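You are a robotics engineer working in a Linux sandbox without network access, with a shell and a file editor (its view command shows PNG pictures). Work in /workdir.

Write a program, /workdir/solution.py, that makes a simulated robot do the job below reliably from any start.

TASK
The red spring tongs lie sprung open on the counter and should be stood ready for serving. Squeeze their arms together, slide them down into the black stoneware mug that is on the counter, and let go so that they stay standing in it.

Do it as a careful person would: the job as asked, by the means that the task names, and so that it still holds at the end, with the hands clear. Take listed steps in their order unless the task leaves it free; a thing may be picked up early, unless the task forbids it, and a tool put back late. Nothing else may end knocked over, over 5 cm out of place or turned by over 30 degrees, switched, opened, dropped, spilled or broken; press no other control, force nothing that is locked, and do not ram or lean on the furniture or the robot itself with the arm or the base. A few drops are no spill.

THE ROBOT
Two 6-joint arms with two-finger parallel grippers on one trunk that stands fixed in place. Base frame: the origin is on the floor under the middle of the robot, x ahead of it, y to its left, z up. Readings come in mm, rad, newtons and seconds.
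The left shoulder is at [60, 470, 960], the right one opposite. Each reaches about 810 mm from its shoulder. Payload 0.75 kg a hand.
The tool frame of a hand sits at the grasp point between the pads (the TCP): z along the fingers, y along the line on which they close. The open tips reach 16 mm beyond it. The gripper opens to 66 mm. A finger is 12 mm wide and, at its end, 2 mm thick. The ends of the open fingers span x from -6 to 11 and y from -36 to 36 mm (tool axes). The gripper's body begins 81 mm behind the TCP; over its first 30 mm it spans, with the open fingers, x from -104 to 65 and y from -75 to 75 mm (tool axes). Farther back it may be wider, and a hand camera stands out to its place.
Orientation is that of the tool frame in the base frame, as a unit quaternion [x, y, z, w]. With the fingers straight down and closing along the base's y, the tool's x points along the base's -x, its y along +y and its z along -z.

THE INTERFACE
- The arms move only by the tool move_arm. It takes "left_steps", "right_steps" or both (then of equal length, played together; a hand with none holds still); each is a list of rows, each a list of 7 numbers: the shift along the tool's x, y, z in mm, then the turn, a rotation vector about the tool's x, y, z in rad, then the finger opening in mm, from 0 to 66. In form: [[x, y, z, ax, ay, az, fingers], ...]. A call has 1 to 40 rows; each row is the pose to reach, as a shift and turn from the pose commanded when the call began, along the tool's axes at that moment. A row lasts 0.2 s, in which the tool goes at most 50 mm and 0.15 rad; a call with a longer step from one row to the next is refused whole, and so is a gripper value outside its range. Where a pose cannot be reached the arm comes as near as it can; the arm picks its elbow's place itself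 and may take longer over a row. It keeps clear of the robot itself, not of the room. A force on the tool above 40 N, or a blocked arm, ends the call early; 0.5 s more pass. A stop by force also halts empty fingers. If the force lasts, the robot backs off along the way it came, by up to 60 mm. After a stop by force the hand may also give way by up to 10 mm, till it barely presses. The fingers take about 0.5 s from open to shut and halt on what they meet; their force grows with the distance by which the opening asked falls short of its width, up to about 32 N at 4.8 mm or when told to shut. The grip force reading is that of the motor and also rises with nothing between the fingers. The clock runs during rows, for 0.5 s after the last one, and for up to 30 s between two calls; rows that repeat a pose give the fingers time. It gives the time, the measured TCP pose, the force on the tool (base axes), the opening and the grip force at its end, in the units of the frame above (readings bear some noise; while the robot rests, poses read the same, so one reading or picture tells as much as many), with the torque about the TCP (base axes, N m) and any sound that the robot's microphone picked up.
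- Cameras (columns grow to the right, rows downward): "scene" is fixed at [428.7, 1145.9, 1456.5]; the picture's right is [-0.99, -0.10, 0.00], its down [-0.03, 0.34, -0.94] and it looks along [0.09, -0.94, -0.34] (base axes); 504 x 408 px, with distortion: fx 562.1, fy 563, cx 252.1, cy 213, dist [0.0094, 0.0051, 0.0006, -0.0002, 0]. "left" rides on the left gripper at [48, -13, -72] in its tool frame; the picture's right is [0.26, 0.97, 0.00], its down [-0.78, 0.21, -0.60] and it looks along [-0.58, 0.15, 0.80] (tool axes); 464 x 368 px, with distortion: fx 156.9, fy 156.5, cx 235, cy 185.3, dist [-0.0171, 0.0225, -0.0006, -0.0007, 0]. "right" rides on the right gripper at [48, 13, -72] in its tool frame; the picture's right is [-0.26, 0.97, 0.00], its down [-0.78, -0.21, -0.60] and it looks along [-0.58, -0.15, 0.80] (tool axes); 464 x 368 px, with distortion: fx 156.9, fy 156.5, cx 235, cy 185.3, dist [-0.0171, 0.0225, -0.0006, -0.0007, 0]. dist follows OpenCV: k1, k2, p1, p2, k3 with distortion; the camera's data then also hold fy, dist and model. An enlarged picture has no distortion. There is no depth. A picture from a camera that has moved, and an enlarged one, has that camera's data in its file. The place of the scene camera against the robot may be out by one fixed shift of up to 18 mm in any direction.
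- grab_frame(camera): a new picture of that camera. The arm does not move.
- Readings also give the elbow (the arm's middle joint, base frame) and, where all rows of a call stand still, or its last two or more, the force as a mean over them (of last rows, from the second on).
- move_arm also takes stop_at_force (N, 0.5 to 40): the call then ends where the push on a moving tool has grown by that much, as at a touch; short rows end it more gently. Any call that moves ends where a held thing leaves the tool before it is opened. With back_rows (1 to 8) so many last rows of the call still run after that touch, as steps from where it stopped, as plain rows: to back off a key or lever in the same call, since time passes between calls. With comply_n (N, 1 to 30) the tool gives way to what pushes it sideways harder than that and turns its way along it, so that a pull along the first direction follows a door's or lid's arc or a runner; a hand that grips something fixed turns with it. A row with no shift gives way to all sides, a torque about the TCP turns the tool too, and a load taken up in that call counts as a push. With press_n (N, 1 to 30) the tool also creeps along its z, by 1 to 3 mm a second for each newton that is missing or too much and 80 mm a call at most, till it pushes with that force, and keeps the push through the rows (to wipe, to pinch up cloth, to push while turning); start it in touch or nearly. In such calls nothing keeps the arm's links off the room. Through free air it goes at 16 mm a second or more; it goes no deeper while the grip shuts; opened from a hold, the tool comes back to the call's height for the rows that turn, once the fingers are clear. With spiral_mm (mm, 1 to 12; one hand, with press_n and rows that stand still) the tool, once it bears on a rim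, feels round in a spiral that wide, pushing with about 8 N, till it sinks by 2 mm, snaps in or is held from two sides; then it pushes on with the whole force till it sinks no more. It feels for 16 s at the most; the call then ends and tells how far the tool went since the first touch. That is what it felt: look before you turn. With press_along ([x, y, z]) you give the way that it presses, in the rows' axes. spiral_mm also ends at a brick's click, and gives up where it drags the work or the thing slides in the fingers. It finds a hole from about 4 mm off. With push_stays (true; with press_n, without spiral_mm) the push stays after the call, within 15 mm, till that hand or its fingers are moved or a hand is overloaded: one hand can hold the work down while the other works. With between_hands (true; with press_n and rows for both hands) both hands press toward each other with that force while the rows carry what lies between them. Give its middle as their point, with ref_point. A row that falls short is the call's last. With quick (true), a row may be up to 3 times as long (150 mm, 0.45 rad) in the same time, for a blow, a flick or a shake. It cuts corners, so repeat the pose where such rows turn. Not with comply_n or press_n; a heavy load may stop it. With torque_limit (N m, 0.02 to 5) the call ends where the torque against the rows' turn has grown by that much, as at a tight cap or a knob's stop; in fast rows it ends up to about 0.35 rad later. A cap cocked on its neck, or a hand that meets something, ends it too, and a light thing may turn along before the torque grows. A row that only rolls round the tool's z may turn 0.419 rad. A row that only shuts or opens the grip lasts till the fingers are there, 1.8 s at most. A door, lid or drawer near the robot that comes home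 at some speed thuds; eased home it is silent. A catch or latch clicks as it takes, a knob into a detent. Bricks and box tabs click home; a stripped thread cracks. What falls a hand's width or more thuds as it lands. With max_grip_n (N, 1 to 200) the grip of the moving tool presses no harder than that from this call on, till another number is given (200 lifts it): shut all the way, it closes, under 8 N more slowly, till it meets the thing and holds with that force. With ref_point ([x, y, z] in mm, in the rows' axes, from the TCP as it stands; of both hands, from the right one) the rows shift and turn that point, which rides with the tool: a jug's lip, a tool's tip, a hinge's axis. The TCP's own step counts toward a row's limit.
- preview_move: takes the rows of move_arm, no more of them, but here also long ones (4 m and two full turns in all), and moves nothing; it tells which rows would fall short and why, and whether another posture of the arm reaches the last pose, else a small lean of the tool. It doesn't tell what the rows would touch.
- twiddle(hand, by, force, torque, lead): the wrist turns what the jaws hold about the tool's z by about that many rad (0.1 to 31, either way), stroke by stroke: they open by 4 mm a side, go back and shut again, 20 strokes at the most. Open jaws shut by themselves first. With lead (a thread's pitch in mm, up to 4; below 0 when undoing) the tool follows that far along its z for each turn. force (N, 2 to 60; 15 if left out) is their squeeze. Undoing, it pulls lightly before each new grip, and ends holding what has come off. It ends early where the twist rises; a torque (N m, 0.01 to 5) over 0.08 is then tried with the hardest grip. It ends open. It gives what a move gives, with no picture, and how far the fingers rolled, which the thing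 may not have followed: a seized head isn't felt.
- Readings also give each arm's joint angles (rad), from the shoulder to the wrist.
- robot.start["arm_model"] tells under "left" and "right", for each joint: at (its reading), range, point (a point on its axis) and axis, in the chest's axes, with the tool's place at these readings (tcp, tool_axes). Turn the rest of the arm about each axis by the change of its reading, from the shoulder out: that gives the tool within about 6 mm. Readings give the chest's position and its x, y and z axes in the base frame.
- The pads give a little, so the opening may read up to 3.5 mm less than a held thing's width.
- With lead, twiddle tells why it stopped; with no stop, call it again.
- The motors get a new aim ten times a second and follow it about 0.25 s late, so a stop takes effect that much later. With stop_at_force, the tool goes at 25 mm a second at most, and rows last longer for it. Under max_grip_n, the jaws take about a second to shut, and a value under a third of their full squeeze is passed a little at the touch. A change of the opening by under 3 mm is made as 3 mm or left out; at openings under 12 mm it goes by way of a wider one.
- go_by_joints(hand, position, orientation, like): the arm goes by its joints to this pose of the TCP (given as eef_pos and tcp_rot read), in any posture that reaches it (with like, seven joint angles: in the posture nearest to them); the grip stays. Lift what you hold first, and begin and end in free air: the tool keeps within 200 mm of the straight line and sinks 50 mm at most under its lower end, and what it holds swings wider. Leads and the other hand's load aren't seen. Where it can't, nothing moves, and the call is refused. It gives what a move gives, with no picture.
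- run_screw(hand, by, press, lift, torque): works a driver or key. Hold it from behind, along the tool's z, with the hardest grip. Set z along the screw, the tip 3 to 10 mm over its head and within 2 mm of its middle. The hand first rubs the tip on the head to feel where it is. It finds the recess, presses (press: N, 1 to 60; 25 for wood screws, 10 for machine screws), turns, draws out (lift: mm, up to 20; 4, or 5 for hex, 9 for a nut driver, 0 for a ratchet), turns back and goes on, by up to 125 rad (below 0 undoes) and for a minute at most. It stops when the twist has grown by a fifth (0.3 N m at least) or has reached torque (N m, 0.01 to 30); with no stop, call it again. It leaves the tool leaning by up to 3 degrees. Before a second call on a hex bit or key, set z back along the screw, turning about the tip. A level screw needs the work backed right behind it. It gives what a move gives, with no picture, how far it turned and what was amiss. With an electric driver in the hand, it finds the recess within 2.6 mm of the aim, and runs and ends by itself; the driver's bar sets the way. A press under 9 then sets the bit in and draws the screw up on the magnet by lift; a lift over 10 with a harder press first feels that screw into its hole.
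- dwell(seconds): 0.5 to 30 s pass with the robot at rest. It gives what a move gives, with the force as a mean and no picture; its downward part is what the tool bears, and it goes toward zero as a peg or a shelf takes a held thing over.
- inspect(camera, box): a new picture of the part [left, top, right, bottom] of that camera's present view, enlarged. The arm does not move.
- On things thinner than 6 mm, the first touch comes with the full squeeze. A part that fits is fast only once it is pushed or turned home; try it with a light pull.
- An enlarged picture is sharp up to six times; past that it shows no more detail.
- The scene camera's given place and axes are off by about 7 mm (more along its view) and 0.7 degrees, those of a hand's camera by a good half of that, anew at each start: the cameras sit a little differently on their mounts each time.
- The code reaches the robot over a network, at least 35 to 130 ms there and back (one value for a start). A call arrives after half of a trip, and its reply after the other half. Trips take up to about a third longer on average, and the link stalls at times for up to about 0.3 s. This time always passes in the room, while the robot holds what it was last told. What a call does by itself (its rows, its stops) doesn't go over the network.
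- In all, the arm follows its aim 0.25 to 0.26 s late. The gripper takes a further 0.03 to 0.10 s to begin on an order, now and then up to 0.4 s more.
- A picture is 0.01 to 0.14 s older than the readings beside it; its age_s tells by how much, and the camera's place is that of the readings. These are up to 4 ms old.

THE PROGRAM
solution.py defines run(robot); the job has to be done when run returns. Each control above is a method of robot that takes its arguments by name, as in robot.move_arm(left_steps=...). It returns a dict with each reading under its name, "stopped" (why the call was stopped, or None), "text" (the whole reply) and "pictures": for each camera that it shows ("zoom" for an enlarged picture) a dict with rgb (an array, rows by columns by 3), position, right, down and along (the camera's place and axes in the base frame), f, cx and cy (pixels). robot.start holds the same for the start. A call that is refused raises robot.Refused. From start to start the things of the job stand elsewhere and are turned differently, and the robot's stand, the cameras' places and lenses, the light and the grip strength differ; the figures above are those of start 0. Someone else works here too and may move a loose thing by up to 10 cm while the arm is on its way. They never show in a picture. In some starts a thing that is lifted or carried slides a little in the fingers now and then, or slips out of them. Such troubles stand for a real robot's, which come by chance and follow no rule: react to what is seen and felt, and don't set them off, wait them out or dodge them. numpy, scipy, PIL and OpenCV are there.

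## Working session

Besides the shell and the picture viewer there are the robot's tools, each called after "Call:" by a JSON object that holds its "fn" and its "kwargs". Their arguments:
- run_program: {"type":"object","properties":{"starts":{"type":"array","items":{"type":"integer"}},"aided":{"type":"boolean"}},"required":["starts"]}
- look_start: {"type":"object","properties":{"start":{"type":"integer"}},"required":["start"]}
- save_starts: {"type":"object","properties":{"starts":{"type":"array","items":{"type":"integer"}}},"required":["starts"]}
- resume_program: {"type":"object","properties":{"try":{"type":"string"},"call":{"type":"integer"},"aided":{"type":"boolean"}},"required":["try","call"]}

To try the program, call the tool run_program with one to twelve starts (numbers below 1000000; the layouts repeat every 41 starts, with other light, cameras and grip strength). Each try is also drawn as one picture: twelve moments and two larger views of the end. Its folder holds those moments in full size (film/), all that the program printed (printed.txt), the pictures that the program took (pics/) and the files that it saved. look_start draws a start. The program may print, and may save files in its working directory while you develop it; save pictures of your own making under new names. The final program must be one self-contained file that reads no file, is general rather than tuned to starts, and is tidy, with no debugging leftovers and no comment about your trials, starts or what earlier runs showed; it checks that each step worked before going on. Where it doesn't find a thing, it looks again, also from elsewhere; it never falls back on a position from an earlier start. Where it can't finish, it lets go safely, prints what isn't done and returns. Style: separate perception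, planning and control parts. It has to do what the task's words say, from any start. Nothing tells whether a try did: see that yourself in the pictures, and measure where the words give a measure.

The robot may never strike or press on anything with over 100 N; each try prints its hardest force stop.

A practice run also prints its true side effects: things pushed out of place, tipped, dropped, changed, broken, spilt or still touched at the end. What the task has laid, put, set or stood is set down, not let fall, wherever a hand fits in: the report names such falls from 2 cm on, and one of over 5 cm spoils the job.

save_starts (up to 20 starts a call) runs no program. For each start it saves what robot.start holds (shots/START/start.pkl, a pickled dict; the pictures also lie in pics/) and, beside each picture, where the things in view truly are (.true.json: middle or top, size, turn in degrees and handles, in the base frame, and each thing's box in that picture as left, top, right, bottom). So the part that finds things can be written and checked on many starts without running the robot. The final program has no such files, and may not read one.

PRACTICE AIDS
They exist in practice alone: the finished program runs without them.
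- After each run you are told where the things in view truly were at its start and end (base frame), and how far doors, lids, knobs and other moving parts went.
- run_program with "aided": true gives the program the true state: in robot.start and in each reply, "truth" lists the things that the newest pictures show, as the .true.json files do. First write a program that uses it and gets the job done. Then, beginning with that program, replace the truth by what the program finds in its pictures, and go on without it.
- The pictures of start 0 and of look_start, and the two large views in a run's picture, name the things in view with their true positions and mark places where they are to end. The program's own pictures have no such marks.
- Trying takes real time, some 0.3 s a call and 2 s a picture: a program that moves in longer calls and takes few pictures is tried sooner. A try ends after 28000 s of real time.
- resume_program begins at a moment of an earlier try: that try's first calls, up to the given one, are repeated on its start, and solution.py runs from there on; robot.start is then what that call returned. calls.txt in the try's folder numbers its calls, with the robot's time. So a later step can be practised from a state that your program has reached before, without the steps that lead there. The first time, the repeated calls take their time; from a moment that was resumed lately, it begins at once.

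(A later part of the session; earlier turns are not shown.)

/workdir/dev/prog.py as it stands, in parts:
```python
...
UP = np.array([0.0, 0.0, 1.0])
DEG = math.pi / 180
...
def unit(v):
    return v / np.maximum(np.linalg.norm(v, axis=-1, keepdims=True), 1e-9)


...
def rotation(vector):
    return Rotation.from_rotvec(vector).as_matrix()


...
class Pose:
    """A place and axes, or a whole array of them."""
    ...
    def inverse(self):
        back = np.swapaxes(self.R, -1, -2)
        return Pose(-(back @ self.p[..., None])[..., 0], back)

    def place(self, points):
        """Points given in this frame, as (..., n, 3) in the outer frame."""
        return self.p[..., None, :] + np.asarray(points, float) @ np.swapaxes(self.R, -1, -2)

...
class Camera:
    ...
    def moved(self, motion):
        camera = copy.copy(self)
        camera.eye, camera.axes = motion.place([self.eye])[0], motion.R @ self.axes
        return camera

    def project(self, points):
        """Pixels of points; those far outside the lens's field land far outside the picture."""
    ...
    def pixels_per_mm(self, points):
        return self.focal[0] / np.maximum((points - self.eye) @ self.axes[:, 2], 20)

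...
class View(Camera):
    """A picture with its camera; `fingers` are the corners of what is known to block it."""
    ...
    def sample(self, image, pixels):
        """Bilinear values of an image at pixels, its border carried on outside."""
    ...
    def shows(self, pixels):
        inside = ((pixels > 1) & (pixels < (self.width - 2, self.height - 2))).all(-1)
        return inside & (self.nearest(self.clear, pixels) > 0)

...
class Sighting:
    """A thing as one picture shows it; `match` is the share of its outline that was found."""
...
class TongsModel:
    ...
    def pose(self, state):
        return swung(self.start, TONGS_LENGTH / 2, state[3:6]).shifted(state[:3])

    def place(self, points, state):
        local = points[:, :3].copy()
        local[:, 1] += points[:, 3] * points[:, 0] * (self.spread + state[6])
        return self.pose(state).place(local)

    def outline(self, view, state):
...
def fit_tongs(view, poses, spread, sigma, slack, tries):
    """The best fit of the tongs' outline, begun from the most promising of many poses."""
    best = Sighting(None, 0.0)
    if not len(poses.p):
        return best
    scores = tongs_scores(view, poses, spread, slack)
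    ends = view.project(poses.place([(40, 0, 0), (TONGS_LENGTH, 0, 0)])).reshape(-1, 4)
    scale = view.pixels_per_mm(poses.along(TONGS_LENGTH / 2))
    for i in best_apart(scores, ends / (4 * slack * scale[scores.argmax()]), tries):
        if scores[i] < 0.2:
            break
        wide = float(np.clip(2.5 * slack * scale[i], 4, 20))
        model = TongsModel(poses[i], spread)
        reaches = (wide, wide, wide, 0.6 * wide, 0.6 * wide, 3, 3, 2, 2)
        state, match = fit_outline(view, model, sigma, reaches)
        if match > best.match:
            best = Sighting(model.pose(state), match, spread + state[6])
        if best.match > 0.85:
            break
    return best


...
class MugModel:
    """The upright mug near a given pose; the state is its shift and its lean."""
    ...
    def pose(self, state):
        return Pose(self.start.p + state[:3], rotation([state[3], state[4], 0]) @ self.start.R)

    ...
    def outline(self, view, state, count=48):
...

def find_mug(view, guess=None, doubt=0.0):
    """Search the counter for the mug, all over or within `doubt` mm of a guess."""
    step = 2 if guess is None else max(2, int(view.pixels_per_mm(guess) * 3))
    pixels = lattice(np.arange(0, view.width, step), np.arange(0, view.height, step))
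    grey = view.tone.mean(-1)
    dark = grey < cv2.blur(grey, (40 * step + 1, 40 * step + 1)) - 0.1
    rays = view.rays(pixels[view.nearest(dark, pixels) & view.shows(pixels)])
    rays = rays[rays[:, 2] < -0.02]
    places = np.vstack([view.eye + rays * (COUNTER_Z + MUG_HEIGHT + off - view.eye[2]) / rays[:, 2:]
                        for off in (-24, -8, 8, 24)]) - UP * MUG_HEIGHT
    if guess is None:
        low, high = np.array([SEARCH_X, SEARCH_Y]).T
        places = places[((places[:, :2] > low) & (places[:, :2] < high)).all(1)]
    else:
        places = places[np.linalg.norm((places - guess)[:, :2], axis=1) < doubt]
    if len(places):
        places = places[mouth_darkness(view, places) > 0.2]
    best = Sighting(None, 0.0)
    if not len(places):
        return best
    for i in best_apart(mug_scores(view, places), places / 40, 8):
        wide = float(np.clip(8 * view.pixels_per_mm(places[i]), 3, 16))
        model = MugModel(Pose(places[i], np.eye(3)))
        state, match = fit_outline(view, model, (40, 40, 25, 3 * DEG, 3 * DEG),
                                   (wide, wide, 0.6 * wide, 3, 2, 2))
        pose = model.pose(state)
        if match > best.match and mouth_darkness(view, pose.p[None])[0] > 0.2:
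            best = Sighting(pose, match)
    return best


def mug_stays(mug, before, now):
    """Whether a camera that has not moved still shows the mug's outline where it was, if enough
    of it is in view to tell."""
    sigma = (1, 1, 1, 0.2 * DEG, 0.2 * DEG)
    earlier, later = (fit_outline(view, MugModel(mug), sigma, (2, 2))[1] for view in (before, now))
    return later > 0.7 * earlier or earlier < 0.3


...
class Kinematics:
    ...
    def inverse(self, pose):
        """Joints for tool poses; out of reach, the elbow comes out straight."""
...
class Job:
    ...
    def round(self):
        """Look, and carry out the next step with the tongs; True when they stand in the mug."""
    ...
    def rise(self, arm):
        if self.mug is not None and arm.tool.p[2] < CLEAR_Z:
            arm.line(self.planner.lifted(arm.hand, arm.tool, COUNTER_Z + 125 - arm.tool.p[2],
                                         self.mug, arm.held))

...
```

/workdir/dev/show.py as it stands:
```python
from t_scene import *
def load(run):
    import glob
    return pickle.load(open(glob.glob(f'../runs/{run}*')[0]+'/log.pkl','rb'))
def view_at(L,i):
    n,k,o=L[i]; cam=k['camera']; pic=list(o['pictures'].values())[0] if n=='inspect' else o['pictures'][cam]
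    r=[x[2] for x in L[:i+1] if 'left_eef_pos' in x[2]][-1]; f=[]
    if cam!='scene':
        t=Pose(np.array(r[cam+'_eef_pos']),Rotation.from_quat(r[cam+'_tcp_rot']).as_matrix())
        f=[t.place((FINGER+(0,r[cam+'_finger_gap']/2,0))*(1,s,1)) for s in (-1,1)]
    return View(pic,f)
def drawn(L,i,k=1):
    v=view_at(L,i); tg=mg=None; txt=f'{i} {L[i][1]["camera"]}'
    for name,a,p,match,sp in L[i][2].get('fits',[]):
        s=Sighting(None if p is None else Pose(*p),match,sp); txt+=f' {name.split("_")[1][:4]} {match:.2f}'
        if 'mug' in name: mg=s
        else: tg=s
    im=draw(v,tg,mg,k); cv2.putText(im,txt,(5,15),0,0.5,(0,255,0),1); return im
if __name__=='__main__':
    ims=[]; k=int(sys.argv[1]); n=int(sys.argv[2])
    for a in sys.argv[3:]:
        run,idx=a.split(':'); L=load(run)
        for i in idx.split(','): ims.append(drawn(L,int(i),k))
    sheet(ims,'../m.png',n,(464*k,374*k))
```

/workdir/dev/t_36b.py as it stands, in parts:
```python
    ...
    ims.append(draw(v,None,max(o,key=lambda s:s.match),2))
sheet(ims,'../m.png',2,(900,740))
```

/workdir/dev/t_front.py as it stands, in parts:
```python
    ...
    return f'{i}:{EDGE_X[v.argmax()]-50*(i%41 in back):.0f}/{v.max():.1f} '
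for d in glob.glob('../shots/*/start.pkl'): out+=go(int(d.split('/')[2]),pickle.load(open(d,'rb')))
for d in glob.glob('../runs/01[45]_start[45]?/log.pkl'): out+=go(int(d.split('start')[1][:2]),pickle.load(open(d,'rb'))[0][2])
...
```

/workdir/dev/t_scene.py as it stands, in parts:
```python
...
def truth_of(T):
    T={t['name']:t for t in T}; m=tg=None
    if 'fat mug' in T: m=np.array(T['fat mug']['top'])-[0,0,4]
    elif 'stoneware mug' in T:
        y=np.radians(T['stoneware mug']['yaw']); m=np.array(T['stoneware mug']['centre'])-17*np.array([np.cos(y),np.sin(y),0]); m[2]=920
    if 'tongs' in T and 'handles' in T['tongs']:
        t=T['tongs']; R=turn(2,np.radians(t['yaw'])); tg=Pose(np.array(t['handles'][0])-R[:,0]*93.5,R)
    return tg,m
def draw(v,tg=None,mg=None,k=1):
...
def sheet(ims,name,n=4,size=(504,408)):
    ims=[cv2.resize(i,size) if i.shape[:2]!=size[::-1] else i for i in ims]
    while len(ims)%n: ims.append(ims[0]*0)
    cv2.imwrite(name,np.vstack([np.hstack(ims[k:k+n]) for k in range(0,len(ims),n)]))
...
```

```bash
cd /workdir/dev; cat > t_mugwide.py <<'P'
from show import *
import glob,os
os.environ['OMP_NUM_THREADS']='1'
cv2.setNumThreads(1)
src=open('prog.py').read()
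a=src.index('def find_mug('); b=src.index('def mug_stays')
exec(src[a:b].replace('def find_mug','def find_mug2').replace('(-24, -8, 8, 24)','range(-72, 73, 16)').replace('places / 40, 8','places / 40, 14'))
part=int(sys.argv[1]); out=[]
files=sorted(glob.glob('../runs/0[23]*/log.pkl')+glob.glob('../runs/01[2-9]*/log.pkl'))[::-1]
for f in files[part::2]:
    L=pickle.load(open(f,'rb')); name=f.split('/')[2]
    for i,(n,k,o) in enumerate(L):
        for fit in o.get('fits',[]):
            if fit[0]!='find_mug' or n=='start': continue
            v=view_at(L,i); args=fit[1]
            t0=time.time(); s1=find_mug(v,*args); t1=time.time(); s2=find_mug2(v,*args); t2=time.time()
            out.append((name,i,k['camera'],n,len(args),[(None if s.pose is None else (s.pose.p,s.pose.R),s.match) for s in (s1,s2)],t1-t0,t2-t1))
    pickle.dump(out,open(f'mugwide{part}.pkl','wb'))
P
(OMP_NUM_THREADS=1 OPENBLAS_NUM_THREADS=1 timeout 560 python3 t_mugwide.py 0 & OMP_NUM_THREADS=1 OPENBLAS_NUM_THREADS=1 timeout 560 python3 t_mugwide.py 1; wait)
cat > t_mugwide2.py <<'P'
import pickle,numpy as np
np.set_printoptions(precision=0,suppress=True)
O=pickle.load(open('mugwide0.pkl','rb'))+pickle.load(open('mugwide1.pkl','rb'))
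print(len(O),len({o[0] for o in O}),'time',np.mean([o[6] for o in O]),np.mean([o[7] for o in O]),np.max([o[7] for o in O]))
for name,i,cam,n,na,((p1,m1),(p2,m2)),t1,t2 in O:
    if max(m1,m2)<0.45: continue
    d=999 if p1 is None or p2 is None else np.linalg.norm(p1[0]-p2[0])
    if d>15: print(name,i,cam,n[:4],na,f'{m1:.2f}',None if p1 is None else p1[0],'->',f'{m2:.2f}',None if p2 is None else p2[0],round(d))
for cam in ('scene','hand'):
    z=np.array([o[5][1][0][0][2]-920 for o in O if (o[2]=='scene')==(cam=='scene') and o[5][1][1]>0.7]); print(cam,len(z),np.percentile(z,[0,1,5,25,50,75,95,99,100]))
P
python3 t_mugwide2.py
```

```text
1509 121 time 0.21567314519559888 0.46823647908614596 3.0681827068328857
034_start223 2 left grab 0 0.46 [681. 310. 948.] -> 0.53 [553.  17. 987.] 322
034_start220 1 scene grab 0 0.52 [ 604. -422.  913.] -> 0.61 [ 429. -113.  990.] 364
034_start220 7 left grab 0 0.44 [ 819. -124.  900.] -> 0.52 [ 273. -156.  880.] 547
034_start220 8 scene grab 0 0.51 [ 700. -247.  894.] -> 0.62 [ 816. -408.  847.] 204
034_start220 39 scene grab 0 0.53 [ 616. -432.  929.] -> 0.54 [ 747. -312.  876.] 185
034_start206 3 right grab 0 0.44 [ 457. -461.  893.] -> 0.68 [ 363. -482. 1003.] 146
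033_start185 2 left grab 0 0.31 [434. 114. 894.] -> 0.47 [491.  20. 985.] 143
033_start183 1 scene grab 0 0.53 [ 518. -391.  941.] -> 0.57 [623.  54. 991.] 460
033_start183 7 left grab 0 0.69 [ 689. -224.  894.] -> 0.76 [ 773. -327.  844.] 142
033_start183 9 scene grab 0 0.51 [ 842. -100.  924.] -> 0.54 [617.  55. 993.] 282
033_start183 15 scene insp 2 0.49 [ 589. -100.  903.] -> 0.50 [ 624. -125.  890.] 45
033_start178 2 left grab 0 0.32 [816. 487. 913.] -> 0.49 [567. 138. 991.] 436
033_start176 1 scene grab 0 0.46 [330. 245. 881.] -> 0.59 [ 669. -292.  977.] 643
033_start176 8 scene grab 0 0.47 [ 701. -103.  943.] -> 0.61 [ 757. -457.  969.] 359
033_start176 12 right grab 0 0.69 [ 755. -136.  900.] -> 0.89 [ 706. -149.  926.] 57
033_start176 13 right insp 2 0.56 [ 748. -135.  906.] -> 0.56 [ 764. -128.  897.] 19
033_start176 41 scene grab 0 0.44 [ 704. -114.  941.] -> 0.53 [ 662. -215.  989.] 120
033_start176 43 right grab 0 0.43 [ 381. -255.  943.] -> 0.65 [ 375. -463. 1004.] 216
033_start176 83 scene insp 2 0.42 [ 718. -179.  926.] -> 0.59 [ 706. -169. 1001.] 77
032_start208 2 left grab 0 0.43 [848. 429. 927.] -> 0.49 [540.  -5. 985.] 535
032_start152 1 scene grab 0 0.52 [ 670. -400.  900.] -> 0.59 [ 554. -471.  964.] 150
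032_start152 3 left grab 0 0.46 [821. 524. 906.] -> 0.54 [590. 103. 957.] 482
032_start148 3 left grab 0 0.39 [717. 322. 931.] -> 0.48 [533.  -9. 977.] 381
031_start167 65 left insp 2 0.75 [ 489. -290.  958.] -> 0.80 [ 475. -281.  964.] 17
031_start167 67 left insp 2 0.83 [ 496. -280.  955.] -> 0.85 [ 482. -264.  962.] 23
031_start141 2 left grab 0 0.51 [615.   6. 955.] -> 0.48 [592.   8. 964.] 25
031_start141 3 left insp 2 0.41 [638.   4. 945.] -> 0.45 [577.  12. 969.] 66
030_start91 3 left grab 0 0.42 [641.  11. 945.] -> 0.56 [537.  -2. 986.] 113
030_start91 4 right grab 0 0.38 [ 695. -439.  891.] -> 0.69 [ 409. -475.  973.] 300
030_start91 7 left grab 0 0.79 [ 796. -311.  923.] -> 0.80 [ 720. -227.  955.] 118
030_start91 41 left insp 2 0.62 [ 628. -331.  899.] -> 0.66 [ 503. -276.  963.] 151
030_start91 43 left insp 2 0.66 [ 602. -318.  917.] -> 0.68 [ 583. -300.  928.] 28
030_start131 27 left insp 2 0.48 [ 639. -252.  951.] -> 0.76 [ 574. -206.  984.] 86
030_start126 2 left grab 0 0.38 [609.  -1. 954.] -> 0.47 [540.  -5. 980.] 74
030_start126 80 left insp 2 0.68 [ 487. -295.  950.] -> 0.71 [ 457. -276.  966.] 39
030_start126 134 left insp 2 0.65 [ 485. -286.  948.] -> 0.66 [ 595. -354.  875.] 148
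030_start126 152 left insp 2 0.62 [ 485. -286.  948.] -> 0.71 [ 593. -357.  874.] 149
030_start126 274 left insp 2 0.66 [ 485. -287.  948.] -> 0.70 [ 474. -279.  954.] 15
030_start126 304 left insp 2 0.69 [ 549. -322.  899.] -> 0.70 [ 474. -279.  953.] 102
030_start126 454 left insp 2 0.64 [ 483. -289.  953.] -> 0.69 [ 464. -279.  962.] 23
030_start126 487 left insp 2 0.65 [ 482. -289.  953.] -> 0.67 [ 468. -281.  960.] 18
030_start126 502 left insp 2 0.65 [ 483. -289.  953.] -> 0.66 [ 462. -278.  963.] 26
030_start126 518 left insp 2 0.66 [ 484. -291.  952.] -> 0.67 [ 471. -284.  959.] 16
030_start126 565 left insp 2 0.65 [ 485. -287.  948.] -> 0.70 [ 473. -279.  954.] 16
030_start126 628 left insp 2 0.66 [ 485. -286.  948.] -> 0.70 [ 590. -354.  876.] 145
030_start126 670 left insp 2 0.66 [ 486. -287.  948.] -> 0.69 [ 474. -279.  954.] 16
030_start126 722 left insp 2 0.75 [ 477. -289.  956.] -> 0.68 [ 554. -333.  902.] 103
030_start126 831 left insp 2 0.83 [ 480. -287.  951.] -> 0.70 [ 574. -344.  884.] 128
030_start126 846 left insp 2 0.66 [ 485. -286.  948.] -> 0.67 [ 473. -279.  954.] 15
030_start126 890 left insp 2 0.65 [ 486. -286.  948.] -> 0.70 [ 474. -279.  954.] 15
030_start126 938 left insp 2 0.71 [ 562. -329.  892.] -> 0.71 [ 478. -285.  953.] 113
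030_start124 2 left grab 0 0.00 None -> 0.49 [861. 447. 997.] 999
027_start66 1 scene grab 0 0.84 [ 510. -197.  957.] -> 0.85 [ 494. -203.  965.] 18
027_start66 2 left grab 0 0.48 [866. 532. 941.] -> 0.58 [813. 534. 955.] 55
027_start66 35 scene grab 0 0.84 [ 508. -198.  958.] -> 0.86 [ 494. -203.  965.] 16
027_start60 3 right grab 0 0.42 [ 466. -448.  898.] -> 0.73 [ 369. -470. 1002.] 144
027_start60 6 left grab 0 0.45 [798. 540. 913.] -> 0.58 [586. 150. 998.] 452
027_start58 1 scene grab 0 0.67 [ 678. -120.  901.] -> 0.68 [ 708. -149.  890.] 44
026_start22 3 right grab 0 0.68 [ 729. -355.  893.] -> 0.62 [ 374. -460.  993.] 383
024_start46 4 right grab 0 0.37 [ 476. -375.  880.] -> 0.65 [ 357. -464. 1003.] 193
022_start54 1 scene grab 0 0.68 [ 435. -146.  937.] -> 0.70 [ 439. -107.  946.] 41
020_start54 4 right grab 0 0.85 [ 427. -141.  904.] -> 0.75 [ 409. -163.  921.] 33
020_start54 20 scene grab 0 0.66 [ 434. -150.  936.] -> 0.71 [ 438. -105.  946.] 47
018_start22 3 right grab 0 0.54 [ 723. -361.  895.] -> 0.61 [ 374. -460.  993.] 376
018_start22 6 left grab 0 0.48 [ 705. -143.  915.] -> 0.57 [ 637. -144.  853.] 93
018_start22 50 scene insp 2 0.51 [546. -85. 939.] -> 0.51 [551.  18. 957.] 105
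016_start5 1 scene grab 0 0.66 [ 640. -122.  926.] -> 0.53 [ 653. -290.  883.] 174
016_start5 3 left grab 0 0.57 [810. 501. 910.] -> 0.57 [573. 116. 975.] 457
015_start54 48 scene grab 0 0.67 [ 436. -134.  940.] -> 0.72 [ 765. -332.  995.] 388
015_start54 98 scene grab 0 0.67 [ 434. -149.  937.] -> 0.71 [ 767. -341.  993.] 388
015_start54 106 scene grab 0 0.66 [ 436. -136.  940.] -> 0.66 [ 767. -339.  994.] 392
015_start43 63 scene insp 2 0.68 [ 546. -113.  947.] -> 0.71 [ 539. -131.  957.] 22
014_start30 3 left grab 0 0.54 [735.  72. 909.] -> 0.57 [822. 539. 973.] 479
014_start30 52 left insp 2 0.74 [566. -82. 894.] -> 0.61 [569. -98. 884.] 19
014_start24 2 left grab 0 0.43 [783. 393. 913.] -> 0.54 [652.  56. 930.] 362
014_start24 46 left insp 2 0.78 [ 446. -139.  942.] -> 0.70 [ 461. -152.  935.] 21
013_start21 1 scene grab 0 0.53 [ 548. -353.  950.] -> 0.47 [ 639. -482.  903.] 166
013_start21 3 left grab 0 0.66 [595.  15. 942.] -> 0.66 [511.  22. 974.] 89
013_start21 8 left grab 0 0.44 [726. 513. 904.] -> 0.60 [ 577.  132. 1004.] 422
013_start21 9 scene grab 0 0.50 [ 572. -372.  948.] -> 0.53 [ 481. -326.  966.] 104
013_start2 7 left grab 0 0.50 [ 751. -172.  890.] -> 0.52 [590. -32. 976.] 230
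013_start2 23 scene insp 2 0.48 [ 615. -364.  916.] -> 0.52 [ 597. -401.  958.] 58
013_start2 25 right grab 0 0.36 [ 435. -294.  882.] -> 0.57 [ 374. -428.  991.] 183
013_start2 60 scene insp 2 0.60 [508. -12. 948.] -> 0.46 [ 543. -105.  946.] 100
013_start17 2 left grab 0 0.38 [659. 509. 907.] -> 0.56 [813. 395. 990.] 209
013_start15 64 scene insp 2 0.60 [ 548. -204.  944.] -> 0.65 [ 535. -210.  949.] 15
013_start13 2 left grab 0 0.45 [767. 412. 926.] -> 0.51 [551.  69. 963.] 407
013_start13 39 left insp 2 0.85 [ 427. -122.  907.] -> 0.49 [ 420. -153.  887.] 37
012_start4 1 scene grab 0 0.48 [ 491. -215.  945.] -> 0.54 [ 656. -456.  879.] 299
012_start4 8 left grab 0 0.79 [523.  18. 908.] -> 0.73 [551. -19. 882.] 53
012_start4 109 scene grab 0 0.49 [ 582. -341.  912.] -> 0.60 [ 660. -461.  877.] 147
012_start4 112 right grab 0 0.38 [ 441. -404.  901.] -> 0.74 [ 340. -449.  999.] 148
034_start227 2 left grab 0 0.48 [591. 131. 949.] -> 0.59 [566. 130. 960.] 27
034_start221 43 right grab 0 0.48 [ 464. -452.  882.] -> 0.74 [ 343. -476. 1005.] 174
034_start212 2 left grab 0 0.59 [601.  83. 948.] -> 0.56 [568.  88. 961.] 36
034_start209 3 right grab 0 0.40 [ 468. -444.  893.] -> 0.71 [ 361. -455.  996.] 149
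034_start209 6 left grab 0 0.87 [511.  23. 912.] -> 0.77 [549. -26. 873.] 73
034_start205 29 scene grab 0 0.83 [ 743. -120.  946.] -> 0.86 [ 743. -102.  952.] 18
033_start184 15 scene grab 0 0.74 [ 463. -142.  944.] -> 0.80 [ 448. -149.  950.] 18
033_start181 2 left grab 0 0.46 [628. 109. 941.] -> 0.55 [540. 130. 988.] 102
033_start177 2 left grab 0 0.47 [611.  63. 946.] -> 0.48 [751.  12. 886.] 159
033_start177 3 left insp 2 0.40 [600.  58. 947.] -> 0.49 [556.  57. 965.] 48
033_start166 1 scene grab 0 0.72 [534. -75. 947.] -> 0.75 [533. -60. 951.] 16
033_start166 2 scene insp 2 0.70 [532. -66. 949.] -> 0.76 [532. -32. 957.] 36
032_start151 4 right grab 0 0.49 [ 451. -441.  892.] -> 0.65 [ 358. -465.  995.] 141
032_start145 3 left grab 0 0.36 [636. 133. 933.] -> 0.53 [561. 137. 962.] 80
031_start140 2 left grab 0 0.38 [876. 567. 947.] -> 0.56 [806. 566. 973.] 75
031_start138 2 left grab 0 0.40 [771.  -0. 902.] -> 0.56 [496.   6. 998.] 292
031_start135 1 scene grab 0 0.47 [ 729. -313.  945.] -> 0.60 [ 653. -249.  995.] 111
031_start135 2 scene insp 2 0.49 [ 730. -320.  945.] -> 0.50 [ 748. -323.  982.] 42
031_start135 8 scene grab 0 0.49 [ 727. -258.  926.] -> 0.64 [ 652. -241.  996.] 104
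031_start135 9 scene insp 2 0.46 [ 698. -232.  912.] -> 0.58 [ 692. -155.  928.] 79
031_start135 12 right grab 0 0.81 [ 754. -146.  902.] -> 0.89 [ 709. -158.  925.] 51
031_start135 13 scene grab 0 0.44 [ 705. -291.  900.] -> 0.59 [ 653. -251.  994.] 115
031_start135 17 scene grab 0 0.46 [ 733. -330.  943.] -> 0.62 [ 666. -366.  978.] 84
031_start135 49 scene grab 0 0.45 [ 748. -418.  928.] -> 0.59 [ 668. -381.  976.] 100
031_start135 51 right grab 0 0.52 [ 778. -395.  898.] -> 0.67 [ 371. -469. 1006.] 427
031_start135 87 scene insp 2 0.45 [682. -95. 941.] -> 0.53 [ 726. -247.  994.] 166
031_start126 2 left grab 0 0.39 [611.  -0. 953.] -> 0.48 [540.  -5. 980.] 76
030_start136 2 left grab 0 0.50 [846. 520. 943.] -> 0.52 [539.  63. 975.] 551
030_start132 1 scene grab 0 0.54 [ 559. -344.  943.] -> 0.60 [ 503. -386.  997.] 88
030_start132 2 scene insp 2 0.49 [ 548. -303.  946.] -> 0.55 [ 531. -385.  987.] 93
030_start132 9 scene grab 0 0.54 [ 569. -387.  932.] -> 0.54 [ 511. -419.  994.] 91
030_start132 19 scene grab 0 0.54 [ 653. -444.  910.] -> 0.54 [ 520. -422.  991.] 157
030_start132 37 scene insp 2 0.55 [ 546. -354.  918.] -> 0.47 [ 537. -325.  949.] 44
030_start132 59 left insp 2 0.68 [ 532. -276.  950.] -> 0.76 [ 525. -328.  983.] 62
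030_start132 66 scene insp 2 0.54 [ 650. -433.  912.] -> 0.56 [ 572. -421.  992.] 112
030_start132 78 scene insp 2 0.56 [ 516. -214.  950.] -> 0.44 [ 536. -247.  960.] 40
030_start127 3 right grab 0 0.40 [ 457. -413.  893.] -> 0.68 [ 359. -457.  996.] 149
028_start57 3 right grab 0 0.48 [ 698. -414.  891.] -> 0.51 [ 488. -456.  857.] 217
028_start57 6 left grab 0 0.74 [ 709. -229.  895.] -> 0.76 [ 733. -256.  880.] 39
027_start59 2 left grab 0 0.44 [683. -14. 910.] -> 0.52 [540.  17. 974.] 160
025_start54 1 scene grab 0 0.68 [ 435. -146.  937.] -> 0.70 [ 439. -107.  946.] 41
023_start46 4 right grab 0 0.37 [ 477. -374.  879.] -> 0.66 [ 357. -464. 1003.] 195
023_start46 6 left grab 0 0.68 [ 648. -127.  891.] -> 0.71 [620. -98. 911.] 45
021_start46 4 right grab 0 0.32 [ 425. -453.  881.] -> 0.71 [ 357. -464. 1003.] 140
021_start46 6 left grab 0 0.67 [ 644. -124.  893.] -> 0.65 [ 623. -105.  909.] 33
019_start46 4 right grab 0 0.38 [ 468. -372.  881.] -> 0.65 [ 370. -463.  996.] 177
019_start46 6 left grab 0 0.65 [ 642. -123.  896.] -> 0.63 [ 667. -144.  877.] 38
015_start55 2 left grab 0 0.32 [836. 517. 914.] -> 0.48 [588. 138. 976.] 457
015_start49 69 left insp 2 0.55 [ 643. -234.  954.] -> 0.81 [ 602. -207.  980.] 55
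015_start45 2 left grab 0 0.56 [745. 539. 945.] -> 0.56 [687. 507. 962.] 69
015_start45 3 left insp 2 0.40 [753. 548. 945.] -> 0.50 [704. 517. 959.] 59
015_start45 4 right grab 0 0.35 [ 370. -419.  935.] -> 0.70 [ 366. -450.  998.] 70
014_start44 3 right grab 0 0.44 [ 427. -448.  947.] -> 0.49 [ 393. -431.  980.] 50
014_start44 32 scene insp 2 0.75 [ 488. -283.  947.] -> 0.76 [ 477. -318.  964.] 41
014_start44 34 scene insp 2 0.73 [ 492. -258.  935.] -> 0.78 [ 478. -315.  962.] 65
014_start44 46 scene insp 2 0.73 [ 488. -283.  947.] -> 0.76 [ 478. -317.  964.] 39
014_start41 1 scene grab 0 0.49 [498.  15. 933.] -> 0.53 [ 452. -277.  873.] 301
014_start41 2 scene insp 2 0.50 [499.  31. 936.] -> 0.51 [519.  44. 980.] 50
014_start41 32 scene grab 0 0.54 [488.  56. 942.] -> 0.51 [ 741. -456.  881.] 574
014_start41 35 right grab 0 0.35 [ 432. -435.  922.] -> 0.48 [ 368. -455.  990.] 95
014_start41 71 scene insp 2 0.42 [ 744. -253.  917.] -> 0.49 [734. -85. 992.] 185
013_start4 1 scene grab 0 0.48 [ 491. -215.  945.] -> 0.54 [ 656. -456.  879.] 299
013_start4 8 left grab 0 0.75 [522.  19. 909.] -> 0.75 [554. -22. 879.] 60
013_start18 2 left grab 0 0.49 [600.   8. 946.] -> 0.57 [562.  14. 959.] 40
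013_start18 3 left insp 2 0.43 [596.  10. 947.] -> 0.61 [561.  14. 961.] 38
013_start14 3 left grab 0 0.54 [659. 126. 943.] -> 0.59 [566. 128. 976.] 99
013_start14 4 left insp 2 0.53 [654. 130. 944.] -> 0.55 [598. 126. 965.] 60
012_start9 50 left insp 2 0.68 [ 539. -274.  962.] -> 0.72 [ 528. -263.  967.] 16
012_start28 15 scene grab 0 0.72 [437.  20. 944.] -> 0.81 [434. -18. 955.] 41
012_start21 1 scene grab 0 0.53 [ 548. -353.  950.] -> 0.47 [ 639. -482.  903.] 166
012_start21 4 left insp 2 0.54 [600.  11. 941.] -> 0.60 [556.  17. 957.] 47
012_start21 8 left grab 0 0.46 [745. 507. 897.] -> 0.53 [461. -78. 849.] 652
012_start21 10 scene grab 0 0.50 [ 586. -382.  944.] -> 0.54 [ 483. -326.  966.] 119
012_start19 1 scene grab 0 0.60 [ 475. -468.  932.] -> 0.59 [ 499. -419.  926.] 54
012_start19 4 right grab 0 0.44 [ 469. -447.  896.] -> 0.46 [ 489. -447.  877.] 27
012_start19 7 left grab 0 0.40 [ 400. -178.  890.] -> 0.54 [587. 150. 998.] 393
012_start19 13 scene grab 0 0.62 [781. 234. 927.] -> 0.58 [ 448. -399.  946.] 716
scene 371 [-6. -2.  3. 10. 17. 26. 35. 45. 75.]
hand 666 [-76. -36. -18.  -2.   5.  14.  33.  64.  85.]
```

```bash
cd /workdir; diff solution.py final_v1.py && echo "solution = v1"; ls shots | sort -n | tr '\n' ' '; cd dev; cat > t_pitch.py <<'P'
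from show import *
import glob,os
cv2.setNumThreads(1)
def true_mug(start):
    for d in glob.glob('../shots/*'):
        if int(os.path.basename(d))%41==start%41:
            T=sum([json.load(open(f))['things'] for f in glob.glob(d+'/pics/000_*.true.json')],[])
            m=truth_of(T)[1]
            if m is not None: return m
src=open('prog.py').read()
a=src.index('def find_mug('); b=src.index('def mug_stays')
exec(src[a:b].replace('def find_mug','def all_mugs').replace('best = Sighting(None, 0.0)','best = []')
     .replace('if match > best.match and mouth','if mouth').replace('best = Sighting(pose, match)','best.append((pose,match))'))
def hyps(v,guess,doubt,pitches=(0,-5,5)):
    out=[]
    v.tone
    for p in pitches:
        R=rotation(unit(np.cross(guess-v.eye,UP))*p*DEG); M=Pose(v.eye-R@v.eye,R)
        for pose,m in all_mugs(v.moved(M),guess,doubt):
            q=M.inverse()@pose; out.append((p,q.p,q.R,m))
    return out
if __name__=='__main__':
    part=int(sys.argv[1]); out=[]
    files=sorted(glob.glob('../runs/0[23]*/log.pkl')+glob.glob('../runs/01[2-9]*/log.pkl'))[::-1]
    for f in files[part::2]:
        L=pickle.load(open(f,'rb')); name=f.split('/')[2]; tm=true_mug(int(name.split('start')[1])); cnt=0
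        for i,(n,k,o) in enumerate(L):
            for fit in o.get('fits',[]):
                if fit[0]!='find_mug' or n=='start' or k['camera']=='scene' or len(fit[1])<2 or fit[1][1]<100: continue
                cnt+=1
                if cnt>12: continue
                v=view_at(L,i); out.append((name,i,v.eye,fit[1][0],tm,hyps(v,*fit[1])))
        pickle.dump(out,open(f'pitch{part}.pkl','wb'))
P
(OMP_NUM_THREADS=1 OPENBLAS_NUM_THREADS=1 timeout 560 python3 t_pitch.py 0 & OMP_NUM_THREADS=1 OPENBLAS_NUM_THREADS=1 timeout 560 python3 t_pitch.py 1; wait)
cat > t_pitch2.py <<'P'
import pickle,numpy as np
np.set_printoptions(precision=0,suppress=True,linewidth=150)
O=pickle.load(open('pitch0.pkl','rb'))+pickle.load(open('pitch1.pkl','rb'))
print(len(O),len({o[0] for o in O}),'no truth',sum(o[4] is None for o in O))
Z=np.array([0,0,46.])
def dist(eye,p,R=np.eye(3)): return np.linalg.norm(p+R@Z-eye)
rows=[]
for name,i,eye,g,tm,H in O:
    if tm is None: continue
    dt=dist(eye,tm); dg=dist(eye,g)
    def pick(H,w):
        H=[h for h in H if h[3]>=0.55]
        if not H: return None
        h=max(H,key=lambda h:h[3]-w*min(1,abs(dist(eye,h[1],h[2])-dg)/100))
        return dist(eye,h[1],h[2])-dt,h[3],h[0]
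    rows.append((name,i,dg-dt,[pick([h for h in H if h[0]==0],0),pick(H,0),pick(H,0.1),pick(H,0.2)]))
print('guess err',np.percentile([r[2] for r in rows],[0,1,5,50,95,99,100]))
for j,t in enumerate(('old','pitched','prior .1','prior .2')):
    e=np.array([r[3][j][0] for r in rows if r[3][j]]); print(t,len(e),np.percentile(e,[0,1,5,50,95,99,100]),'>25:',(abs(e)>25).sum(),'>45:',(abs(e)>45).sum(),'match',np.mean([r[3][j][1] for r in rows if r[3][j]]).round(3))
for r in rows:
    if any(x and abs(x[0])>30 for x in r[3]): print(r[0],r[1],f'guess {r[2]:.0f}',' | '.join('-' if x is None else f'{x[0]:.0f} m{x[1]:.2f} p{x[2]}' for x in r[3]))
P
python3 t_pitch2.py
```

```text
solution = v1
0 1 2 3 4 5 6 7 8 9 10 11 12 13 14 15 16 17 18 19 20 21 22 23 24 25 26 27 28 29 30 441 121 no truth 0
guess err [-71. -32. -18.  -3.  14.  64. 103.]
old 434 [-33. -28. -22. -11.  -1.   3. 105.] >25: 17 >45: 3 match 0.813
pitched 435 [-33. -28. -22. -11.  -1.   3.  55.] >25: 15 >45: 1 match 0.827
prior .1 435 [-33. -28. -22. -11.  -1.   1.  55.] >25: 14 >45: 1 match 0.827
prior .2 435 [-31. -26. -21. -11.  -1.   3.  85.] >25: 11 >45: 2 match 0.826
030_start91 41 guess 4 105 m0.62 p0 | -22 m0.73 p-5 | -22 m0.73 p-5 | -22 m0.73 p-5
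030_start91 43 guess 7 75 m0.66 p0 | -26 m0.75 p-5 | -26 m0.75 p-5 | -26 m0.75 p-5
030_start129 25 guess -8 -33 m0.80 p0 | -28 m0.82 p-5 | -28 m0.82 p-5 | -28 m0.82 p-5
014_start24 46 guess -4 -31 m0.78 p0 | -31 m0.78 p0 | -31 m0.78 p0 | -31 m0.78 p0
030_start130 53 guess 2 -6 m0.62 p0 | 55 m0.70 p5 | 55 m0.70 p5 | -6 m0.62 p0
027_start59 47 guess 54 -26 m0.71 p0 | -17 m0.73 p-5 | -17 m0.73 p-5 | 57 m0.62 p5
027_start50 48 guess 103 -27 m0.74 p0 | -27 m0.81 p-5 | -27 m0.81 p-5 | 85 m0.67 p5
027_start50 50 guess 97 -33 m0.74 p0 | -33 m0.74 p0 | -33 m0.74 p0 | 36 m0.69 p5
015_start49 69 guess -22 48 m0.55 p0 | -10 m0.78 p-5 | -11 m0.78 p-5 | -11 m0.78 p-5
014_start41 72 guess 27 -19 m0.69 p0 | -19 m0.69 p0 | -19 m0.69 p0 | 39 m0.64 p5
```

```bash
cd /workdir/dev; cat > t_pitch3.py <<'P'
from t_pitch import *
np.set_printoptions(precision=0,suppress=True,linewidth=150)
O=pickle.load(open('pitch0.pkl','rb'))+pickle.load(open('pitch1.pkl','rb'))
Z=np.array([0,0,46.])
def dist(eye,p,R=np.eye(3)): return np.linalg.norm(p+R@Z-eye)
marg=[]
for name,i,eye,g,tm,H in O:
    dt=dist(eye,tm); e=np.array([dist(eye,h[1],h[2])-dt for h in H]); m=np.array([h[3] for h in H])
    good=(e>-36)&(e<15); bad=(e>35)|(e<-55)
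    if good.any() and bad.any(): marg.append((m[good].max()-m[bad].max(),name,i,m[good].max(),m[bad].max(),e[bad][m[bad].argmax()],H[np.flatnonzero(good)[m[good].argmax()]],H[np.flatnonzero(bad)[m[bad].argmax()]]))
marg.sort(key=lambda x:x[0])
for x in marg[:30]: print(f'{x[0]:.2f}',x[1],x[2],f'good {x[3]:.2f} bad {x[4]:.2f} at {x[5]:.0f}',x[6][0],x[7][0])
ims=[]; seen=set()
for x in marg:
    if x[1] in seen or x[4]<0.55: continue
    seen.add(x[1]); L=load(x[1]); v=view_at(L,x[2])
    for h in x[6:8]:
        im=draw(v,None,Sighting(Pose(h[1],h[2]),h[3]),3); c=(v.project(x[6][1]+Z)*3).astype(int); c=np.clip(c,200,np.array(im.shape[1::-1])-200)
        im=im[c[1]-200:c[1]+200,c[0]-200:c[0]+200].copy(); cv2.putText(im,f'{x[1]} {x[2]} {h[3]:.2f}',(5,15),0,0.5,(0,255,0),1); ims.append(im)
    if len(ims)>=12: break
sheet(ims,'../m.png',4,(400,400))
P
python3 t_pitch3.py
```

```text
-0.07 030_start130 53 good 0.62 bad 0.70 at 55 0 5
0.00 034_start216 51 good 0.67 bad 0.67 at 72 -5 5
0.03 029_start52 68 good 0.65 bad 0.61 at 51 0 0
0.03 034_start205 55 good 0.70 bad 0.67 at 54 -5 5
0.03 031_start126 30 good 0.71 bad 0.68 at 75 -5 5
0.03 014_start23 45 good 0.69 bad 0.66 at 62 0 5
0.04 030_start126 65 good 0.72 bad 0.68 at 92 -5 5
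0.05 034_start228 49 good 0.70 bad 0.65 at 73 -5 5
0.05 030_start133 51 good 0.71 bad 0.66 at 55 -5 0
0.05 030_start126 35 good 0.72 bad 0.67 at 70 -5 5
0.05 027_start50 50 good 0.74 bad 0.69 at 36 0 5
0.05 014_start41 72 good 0.69 bad 0.64 at 39 0 5
0.06 030_start126 50 good 0.78 bad 0.72 at 74 0 5
0.06 030_start132 59 good 0.73 bad 0.67 at 69 -5 5
0.06 030_start123 52 good 0.76 bad 0.70 at 110 -5 5
0.06 014_start23 51 good 0.72 bad 0.66 at 61 -5 5
0.07 030_start91 43 good 0.75 bad 0.68 at 54 -5 5
0.08 033_start176 84 good 0.51 bad 0.43 at -76 0 -5
0.09 032_start146 50 good 0.73 bad 0.64 at 89 0 5
0.09 034_start212 56 good 0.70 bad 0.60 at 50 0 0
0.09 032_start173 29 good 0.74 bad 0.65 at 45 -5 0
0.09 014_start41 61 good 0.75 bad 0.66 at 35 -5 5
0.10 030_start91 41 good 0.73 bad 0.62 at 105 -5 0
0.10 030_start133 48 good 0.78 bad 0.68 at 51 0 5
0.10 015_start48 72 good 0.70 bad 0.59 at 43 0 5
0.10 033_start174 50 good 0.73 bad 0.62 at 43 -5 5
0.10 027_start59 47 good 0.73 bad 0.62 at 80 -5 0
0.10 012_start9 34 good 0.73 bad 0.62 at 110 -5 5
0.10 034_start228 47 good 0.65 bad 0.54 at 78 0 5
0.10 016_start82 65 good 0.71 bad 0.60 at 54 -5 5
```

View /workdir/m.png

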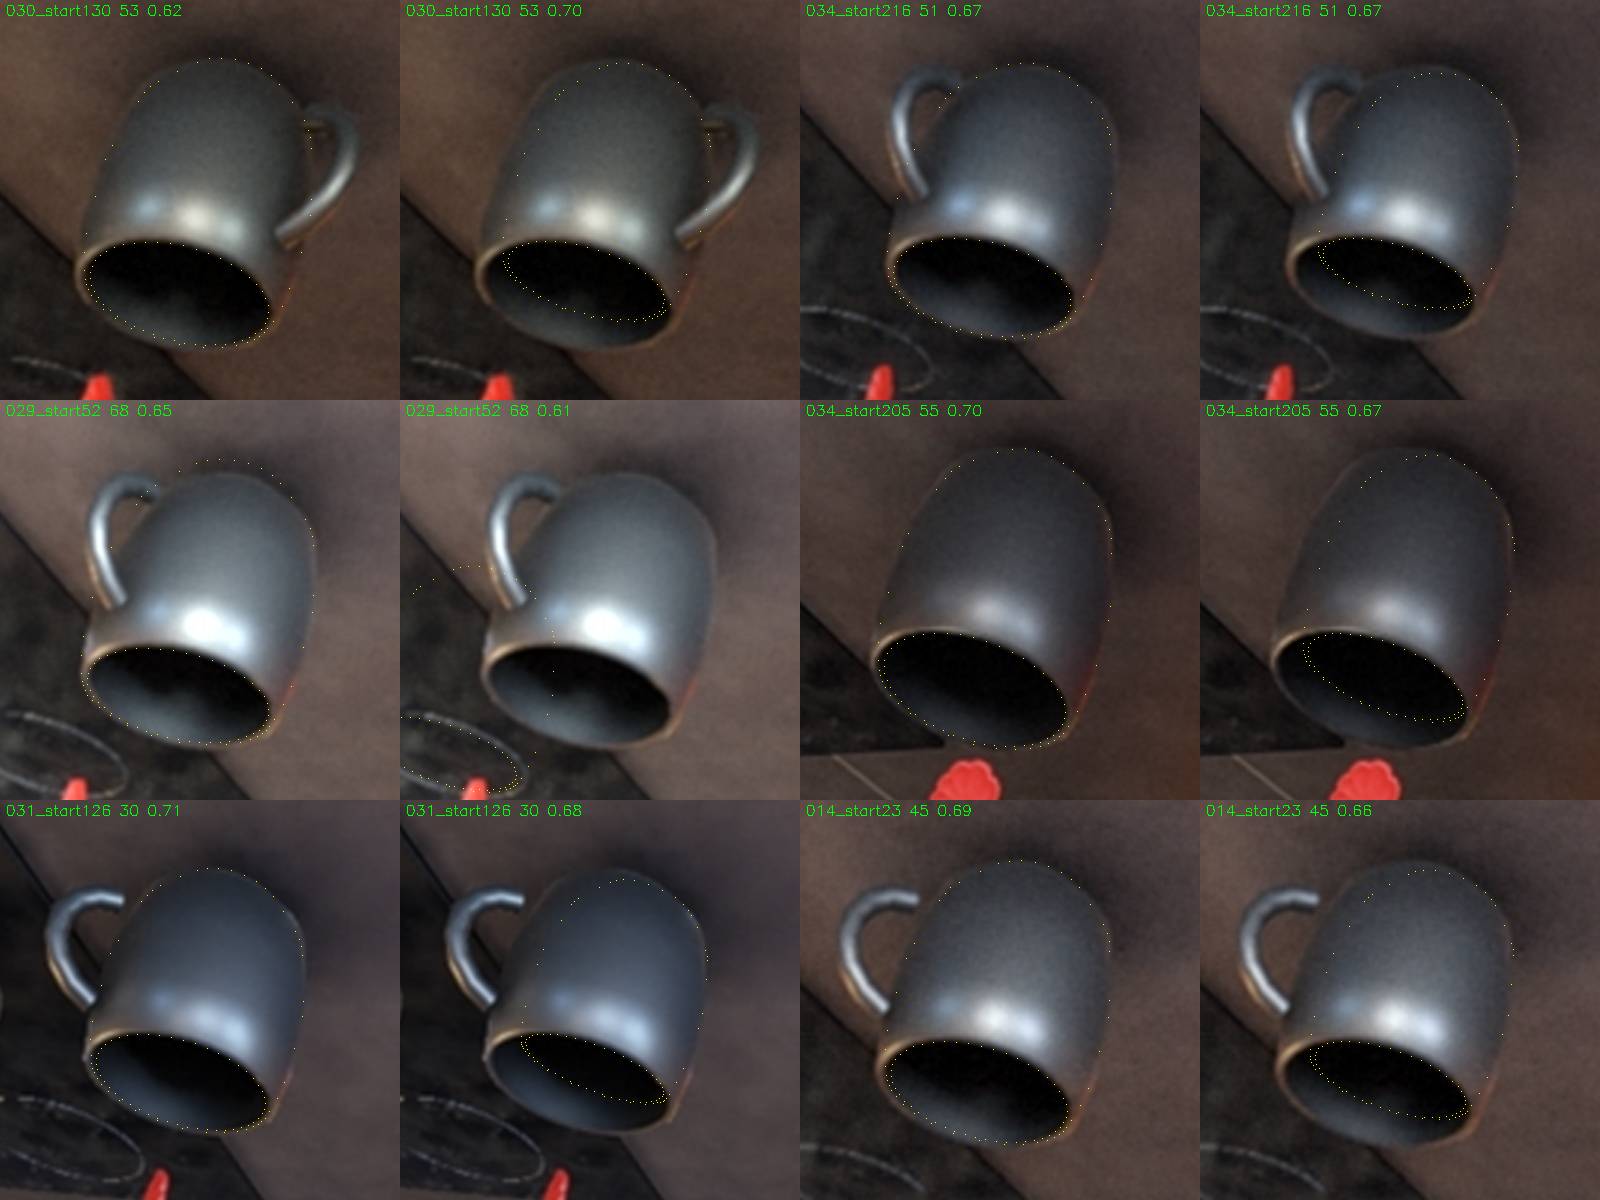

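```bash
cd /workdir/dev; cat > t_pitch4.py <<'P'
from t_pitch import *
from PIL import Image
np.set_printoptions(precision=2,suppress=True,linewidth=150)
O=pickle.load(open('pitch0.pkl','rb'))+pickle.load(open('pitch1.pkl','rb'))
Z=np.array([0,0,46.])
def dist(eye,p,R=np.eye(3)): return np.linalg.norm(p+R@Z-eye)
def pic(n,d='../runs/035_start36/pics'):
    f=glob.glob(f'{d}/{n:03d}_*.json')[0]; j=json.load(open(f)); j['rgb']=np.array(Image.open(f[:-5]+'.png').convert('RGB')); return j
items=[]; last=None
for name,i,eye,g,tm,H in O:
    if name!=last: L=load(name+'/'[:0]) if False else pickle.load(open(f'../runs/{name}/log.pkl','rb')); last=name
    v=view_at(L,i); items.append((name,i,v,g,tm,H))
for n in (73,75,78,80):
    v=View(pic(n)); g=np.array([544,-125,920.]); items.append(('035_start36',n,v,g,np.array([540,-127,920.]),hyps(v,g,130)))
out=[]
for name,i,v,g,tm,H in items:
    rows=[]
    for h in H:
        if h[3]<0.4: continue
        pose=Pose(h[1],h[2]); model=MugModel(pose); place,normals,response=model.outline(v,np.zeros(5)); px=v.project(place(np.zeros(5)))
        steps=np.arange(-7,7.01,0.5); line=px[:,None]+steps[:,None]*normals[:,None]
        rows.append(dict(m=h[3],p=h[0],e=dist(v.eye,h[1],h[2])-dist(v.eye,tm),d=dist(v.eye,h[1],h[2]),dg=dist(v.eye,g),tone=v.sample(v.tone,line).astype(np.float32),shown=v.shows(px),ppm=float(v.pixels_per_mm(pose.p))))
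    out.append((name,i,rows)); v.__dict__.clear()
pickle.dump(out,open('profiles.pkl','wb'))
P
python3 t_pitch4.py; cat > t_pitch5.py <<'P'
import pickle,numpy as np
np.set_printoptions(precision=2,suppress=True,linewidth=150)
O=pickle.load(open('profiles.pkl','rb'))
def resp(r,signed=True):
    t=r['tone']; rise=t[:,2:]-t[:,:-2]
    either=np.sqrt((rise**2).mean(-1))+np.abs(rise[...,0]-rise[...,2])
    return (np.vstack([either[:48],rise[48:].mean(-1)]) if signed else either)/0.06
def avg(r,x): return (x*r['shown']).sum()/max(r['shown'].sum(),48)
def sharp(r,signed,w,k):
    s=resp(r,signed); c=13; peak=s[:,c-w:c+w+1].max(1); side=0.5*(np.abs(s[:,c-k])+np.abs(s[:,c+k])); x=np.maximum(peak-side,0); return avg(r,x/(x+0.3))
def curv(r,w):
    t=r['tone']; b=np.linalg.norm(t[:,4:]+t[:,:-4]-2*t[:,2:-2],axis=-1); c=12; x=b[:,c-w:c+w+1].max(1); return avg(r,x/(x+0.03))
S={'match':lambda r:r['m'],'match/d':lambda r:r['m']/r['d'],'match/sqrt d':lambda r:r['m']/r['d']**.5,
   'sharp':lambda r:sharp(r,True,2,7),'sharp u':lambda r:sharp(r,False,2,7),'curv':lambda r:curv(r,3),'curv*m':lambda r:curv(r,3)*r['m'],'curv*m/d':lambda r:curv(r,3)*r['m']/r['d'],'sharp*m':lambda r:sharp(r,False,2,7)*r['m']}
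for k,f in S.items():
    M=[];E=[]
    for name,i,rows in O:
        rows=[r for r in rows if r['m']>=0.5]
        g=[f(r) for r in rows if -40<r['e']<20]; b=[f(r) for r in rows if r['e']>35 or r['e']<-55]
        if g and b: M.append((max(b)/max(g),name,i))
        if rows: E.append(max(rows,key=f)['e'])
    M.sort(reverse=True); print(k,len(M),np.array([m[0] for m in M[:12]]),[m[1:] for m in M[:3]],np.percentile(E,[0,1,50,99,100]).round())
P
python3 t_pitch5.py
```

```text
match 294 [1.12 1.   0.96 0.96 0.95 0.95 0.95 0.94 0.93 0.93 0.93 0.93] [('030_start130', 53), ('034_start216', 51), ('031_start126', 30)] [-33. -28. -11.   3.  55.]
match/d 294 [0.98 0.86 0.86 0.85 0.84 0.84 0.82 0.82 0.81 0.81 0.81 0.8 ] [('030_start130', 53), ('015_start48', 72), ('034_start216', 51)] [-42. -29. -12.   1.   3.]
match/sqrt d 294 [1.05 0.93 0.9  0.89 0.88 0.88 0.87 0.87 0.87 0.86 0.86 0.85] [('030_start130', 53), ('034_start216', 51), ('034_start205', 55)] [-42. -29. -12.   1.  55.]
sharp 294 [0.97 0.96 0.94 0.94 0.94 0.92 0.92 0.91 0.91 0.89 0.89 0.88] [('031_start126', 30), ('030_start126', 35), ('029_start52', 68)] [-30. -27. -10.   3.   6.]
sharp u 294 [0.85 0.85 0.84 0.84 0.83 0.83 0.82 0.82 0.82 0.82 0.82 0.8 ] [('031_start144', 43), ('030_start126', 35), ('027_start50', 50)] [-33. -28. -11.   3.   6.]
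curv 294 [0.98 0.98 0.97 0.97 0.96 0.96 0.96 0.95 0.94 0.94 0.94 0.93] [('012_start21', 48), ('012_start21', 78), ('012_start21', 68)] [-33. -29. -12.   3.  19.]
curv*m 294 [0.98 0.87 0.86 0.85 0.84 0.83 0.81 0.81 0.81 0.79 0.79 0.79] [('030_start130', 53), ('034_start216', 51), ('035_start36', 75)] [-33. -28. -11.   1.   4.]
curv*m/d 294 [0.86 0.74 0.74 0.74 0.73 0.72 0.72 0.72 0.71 0.71 0.71 0.7 ] [('030_start130', 53), ('034_start216', 51), ('014_start23', 45)] [-42. -29. -12.   1.   3.]
sharp*m 294 [0.9  0.8  0.8  0.79 0.79 0.78 0.78 0.77 0.74 0.74 0.73 0.7 ] [('030_start130', 53), ('031_start126', 30), ('034_start216', 51)] [-33. -27. -11.   1.   3.]
```

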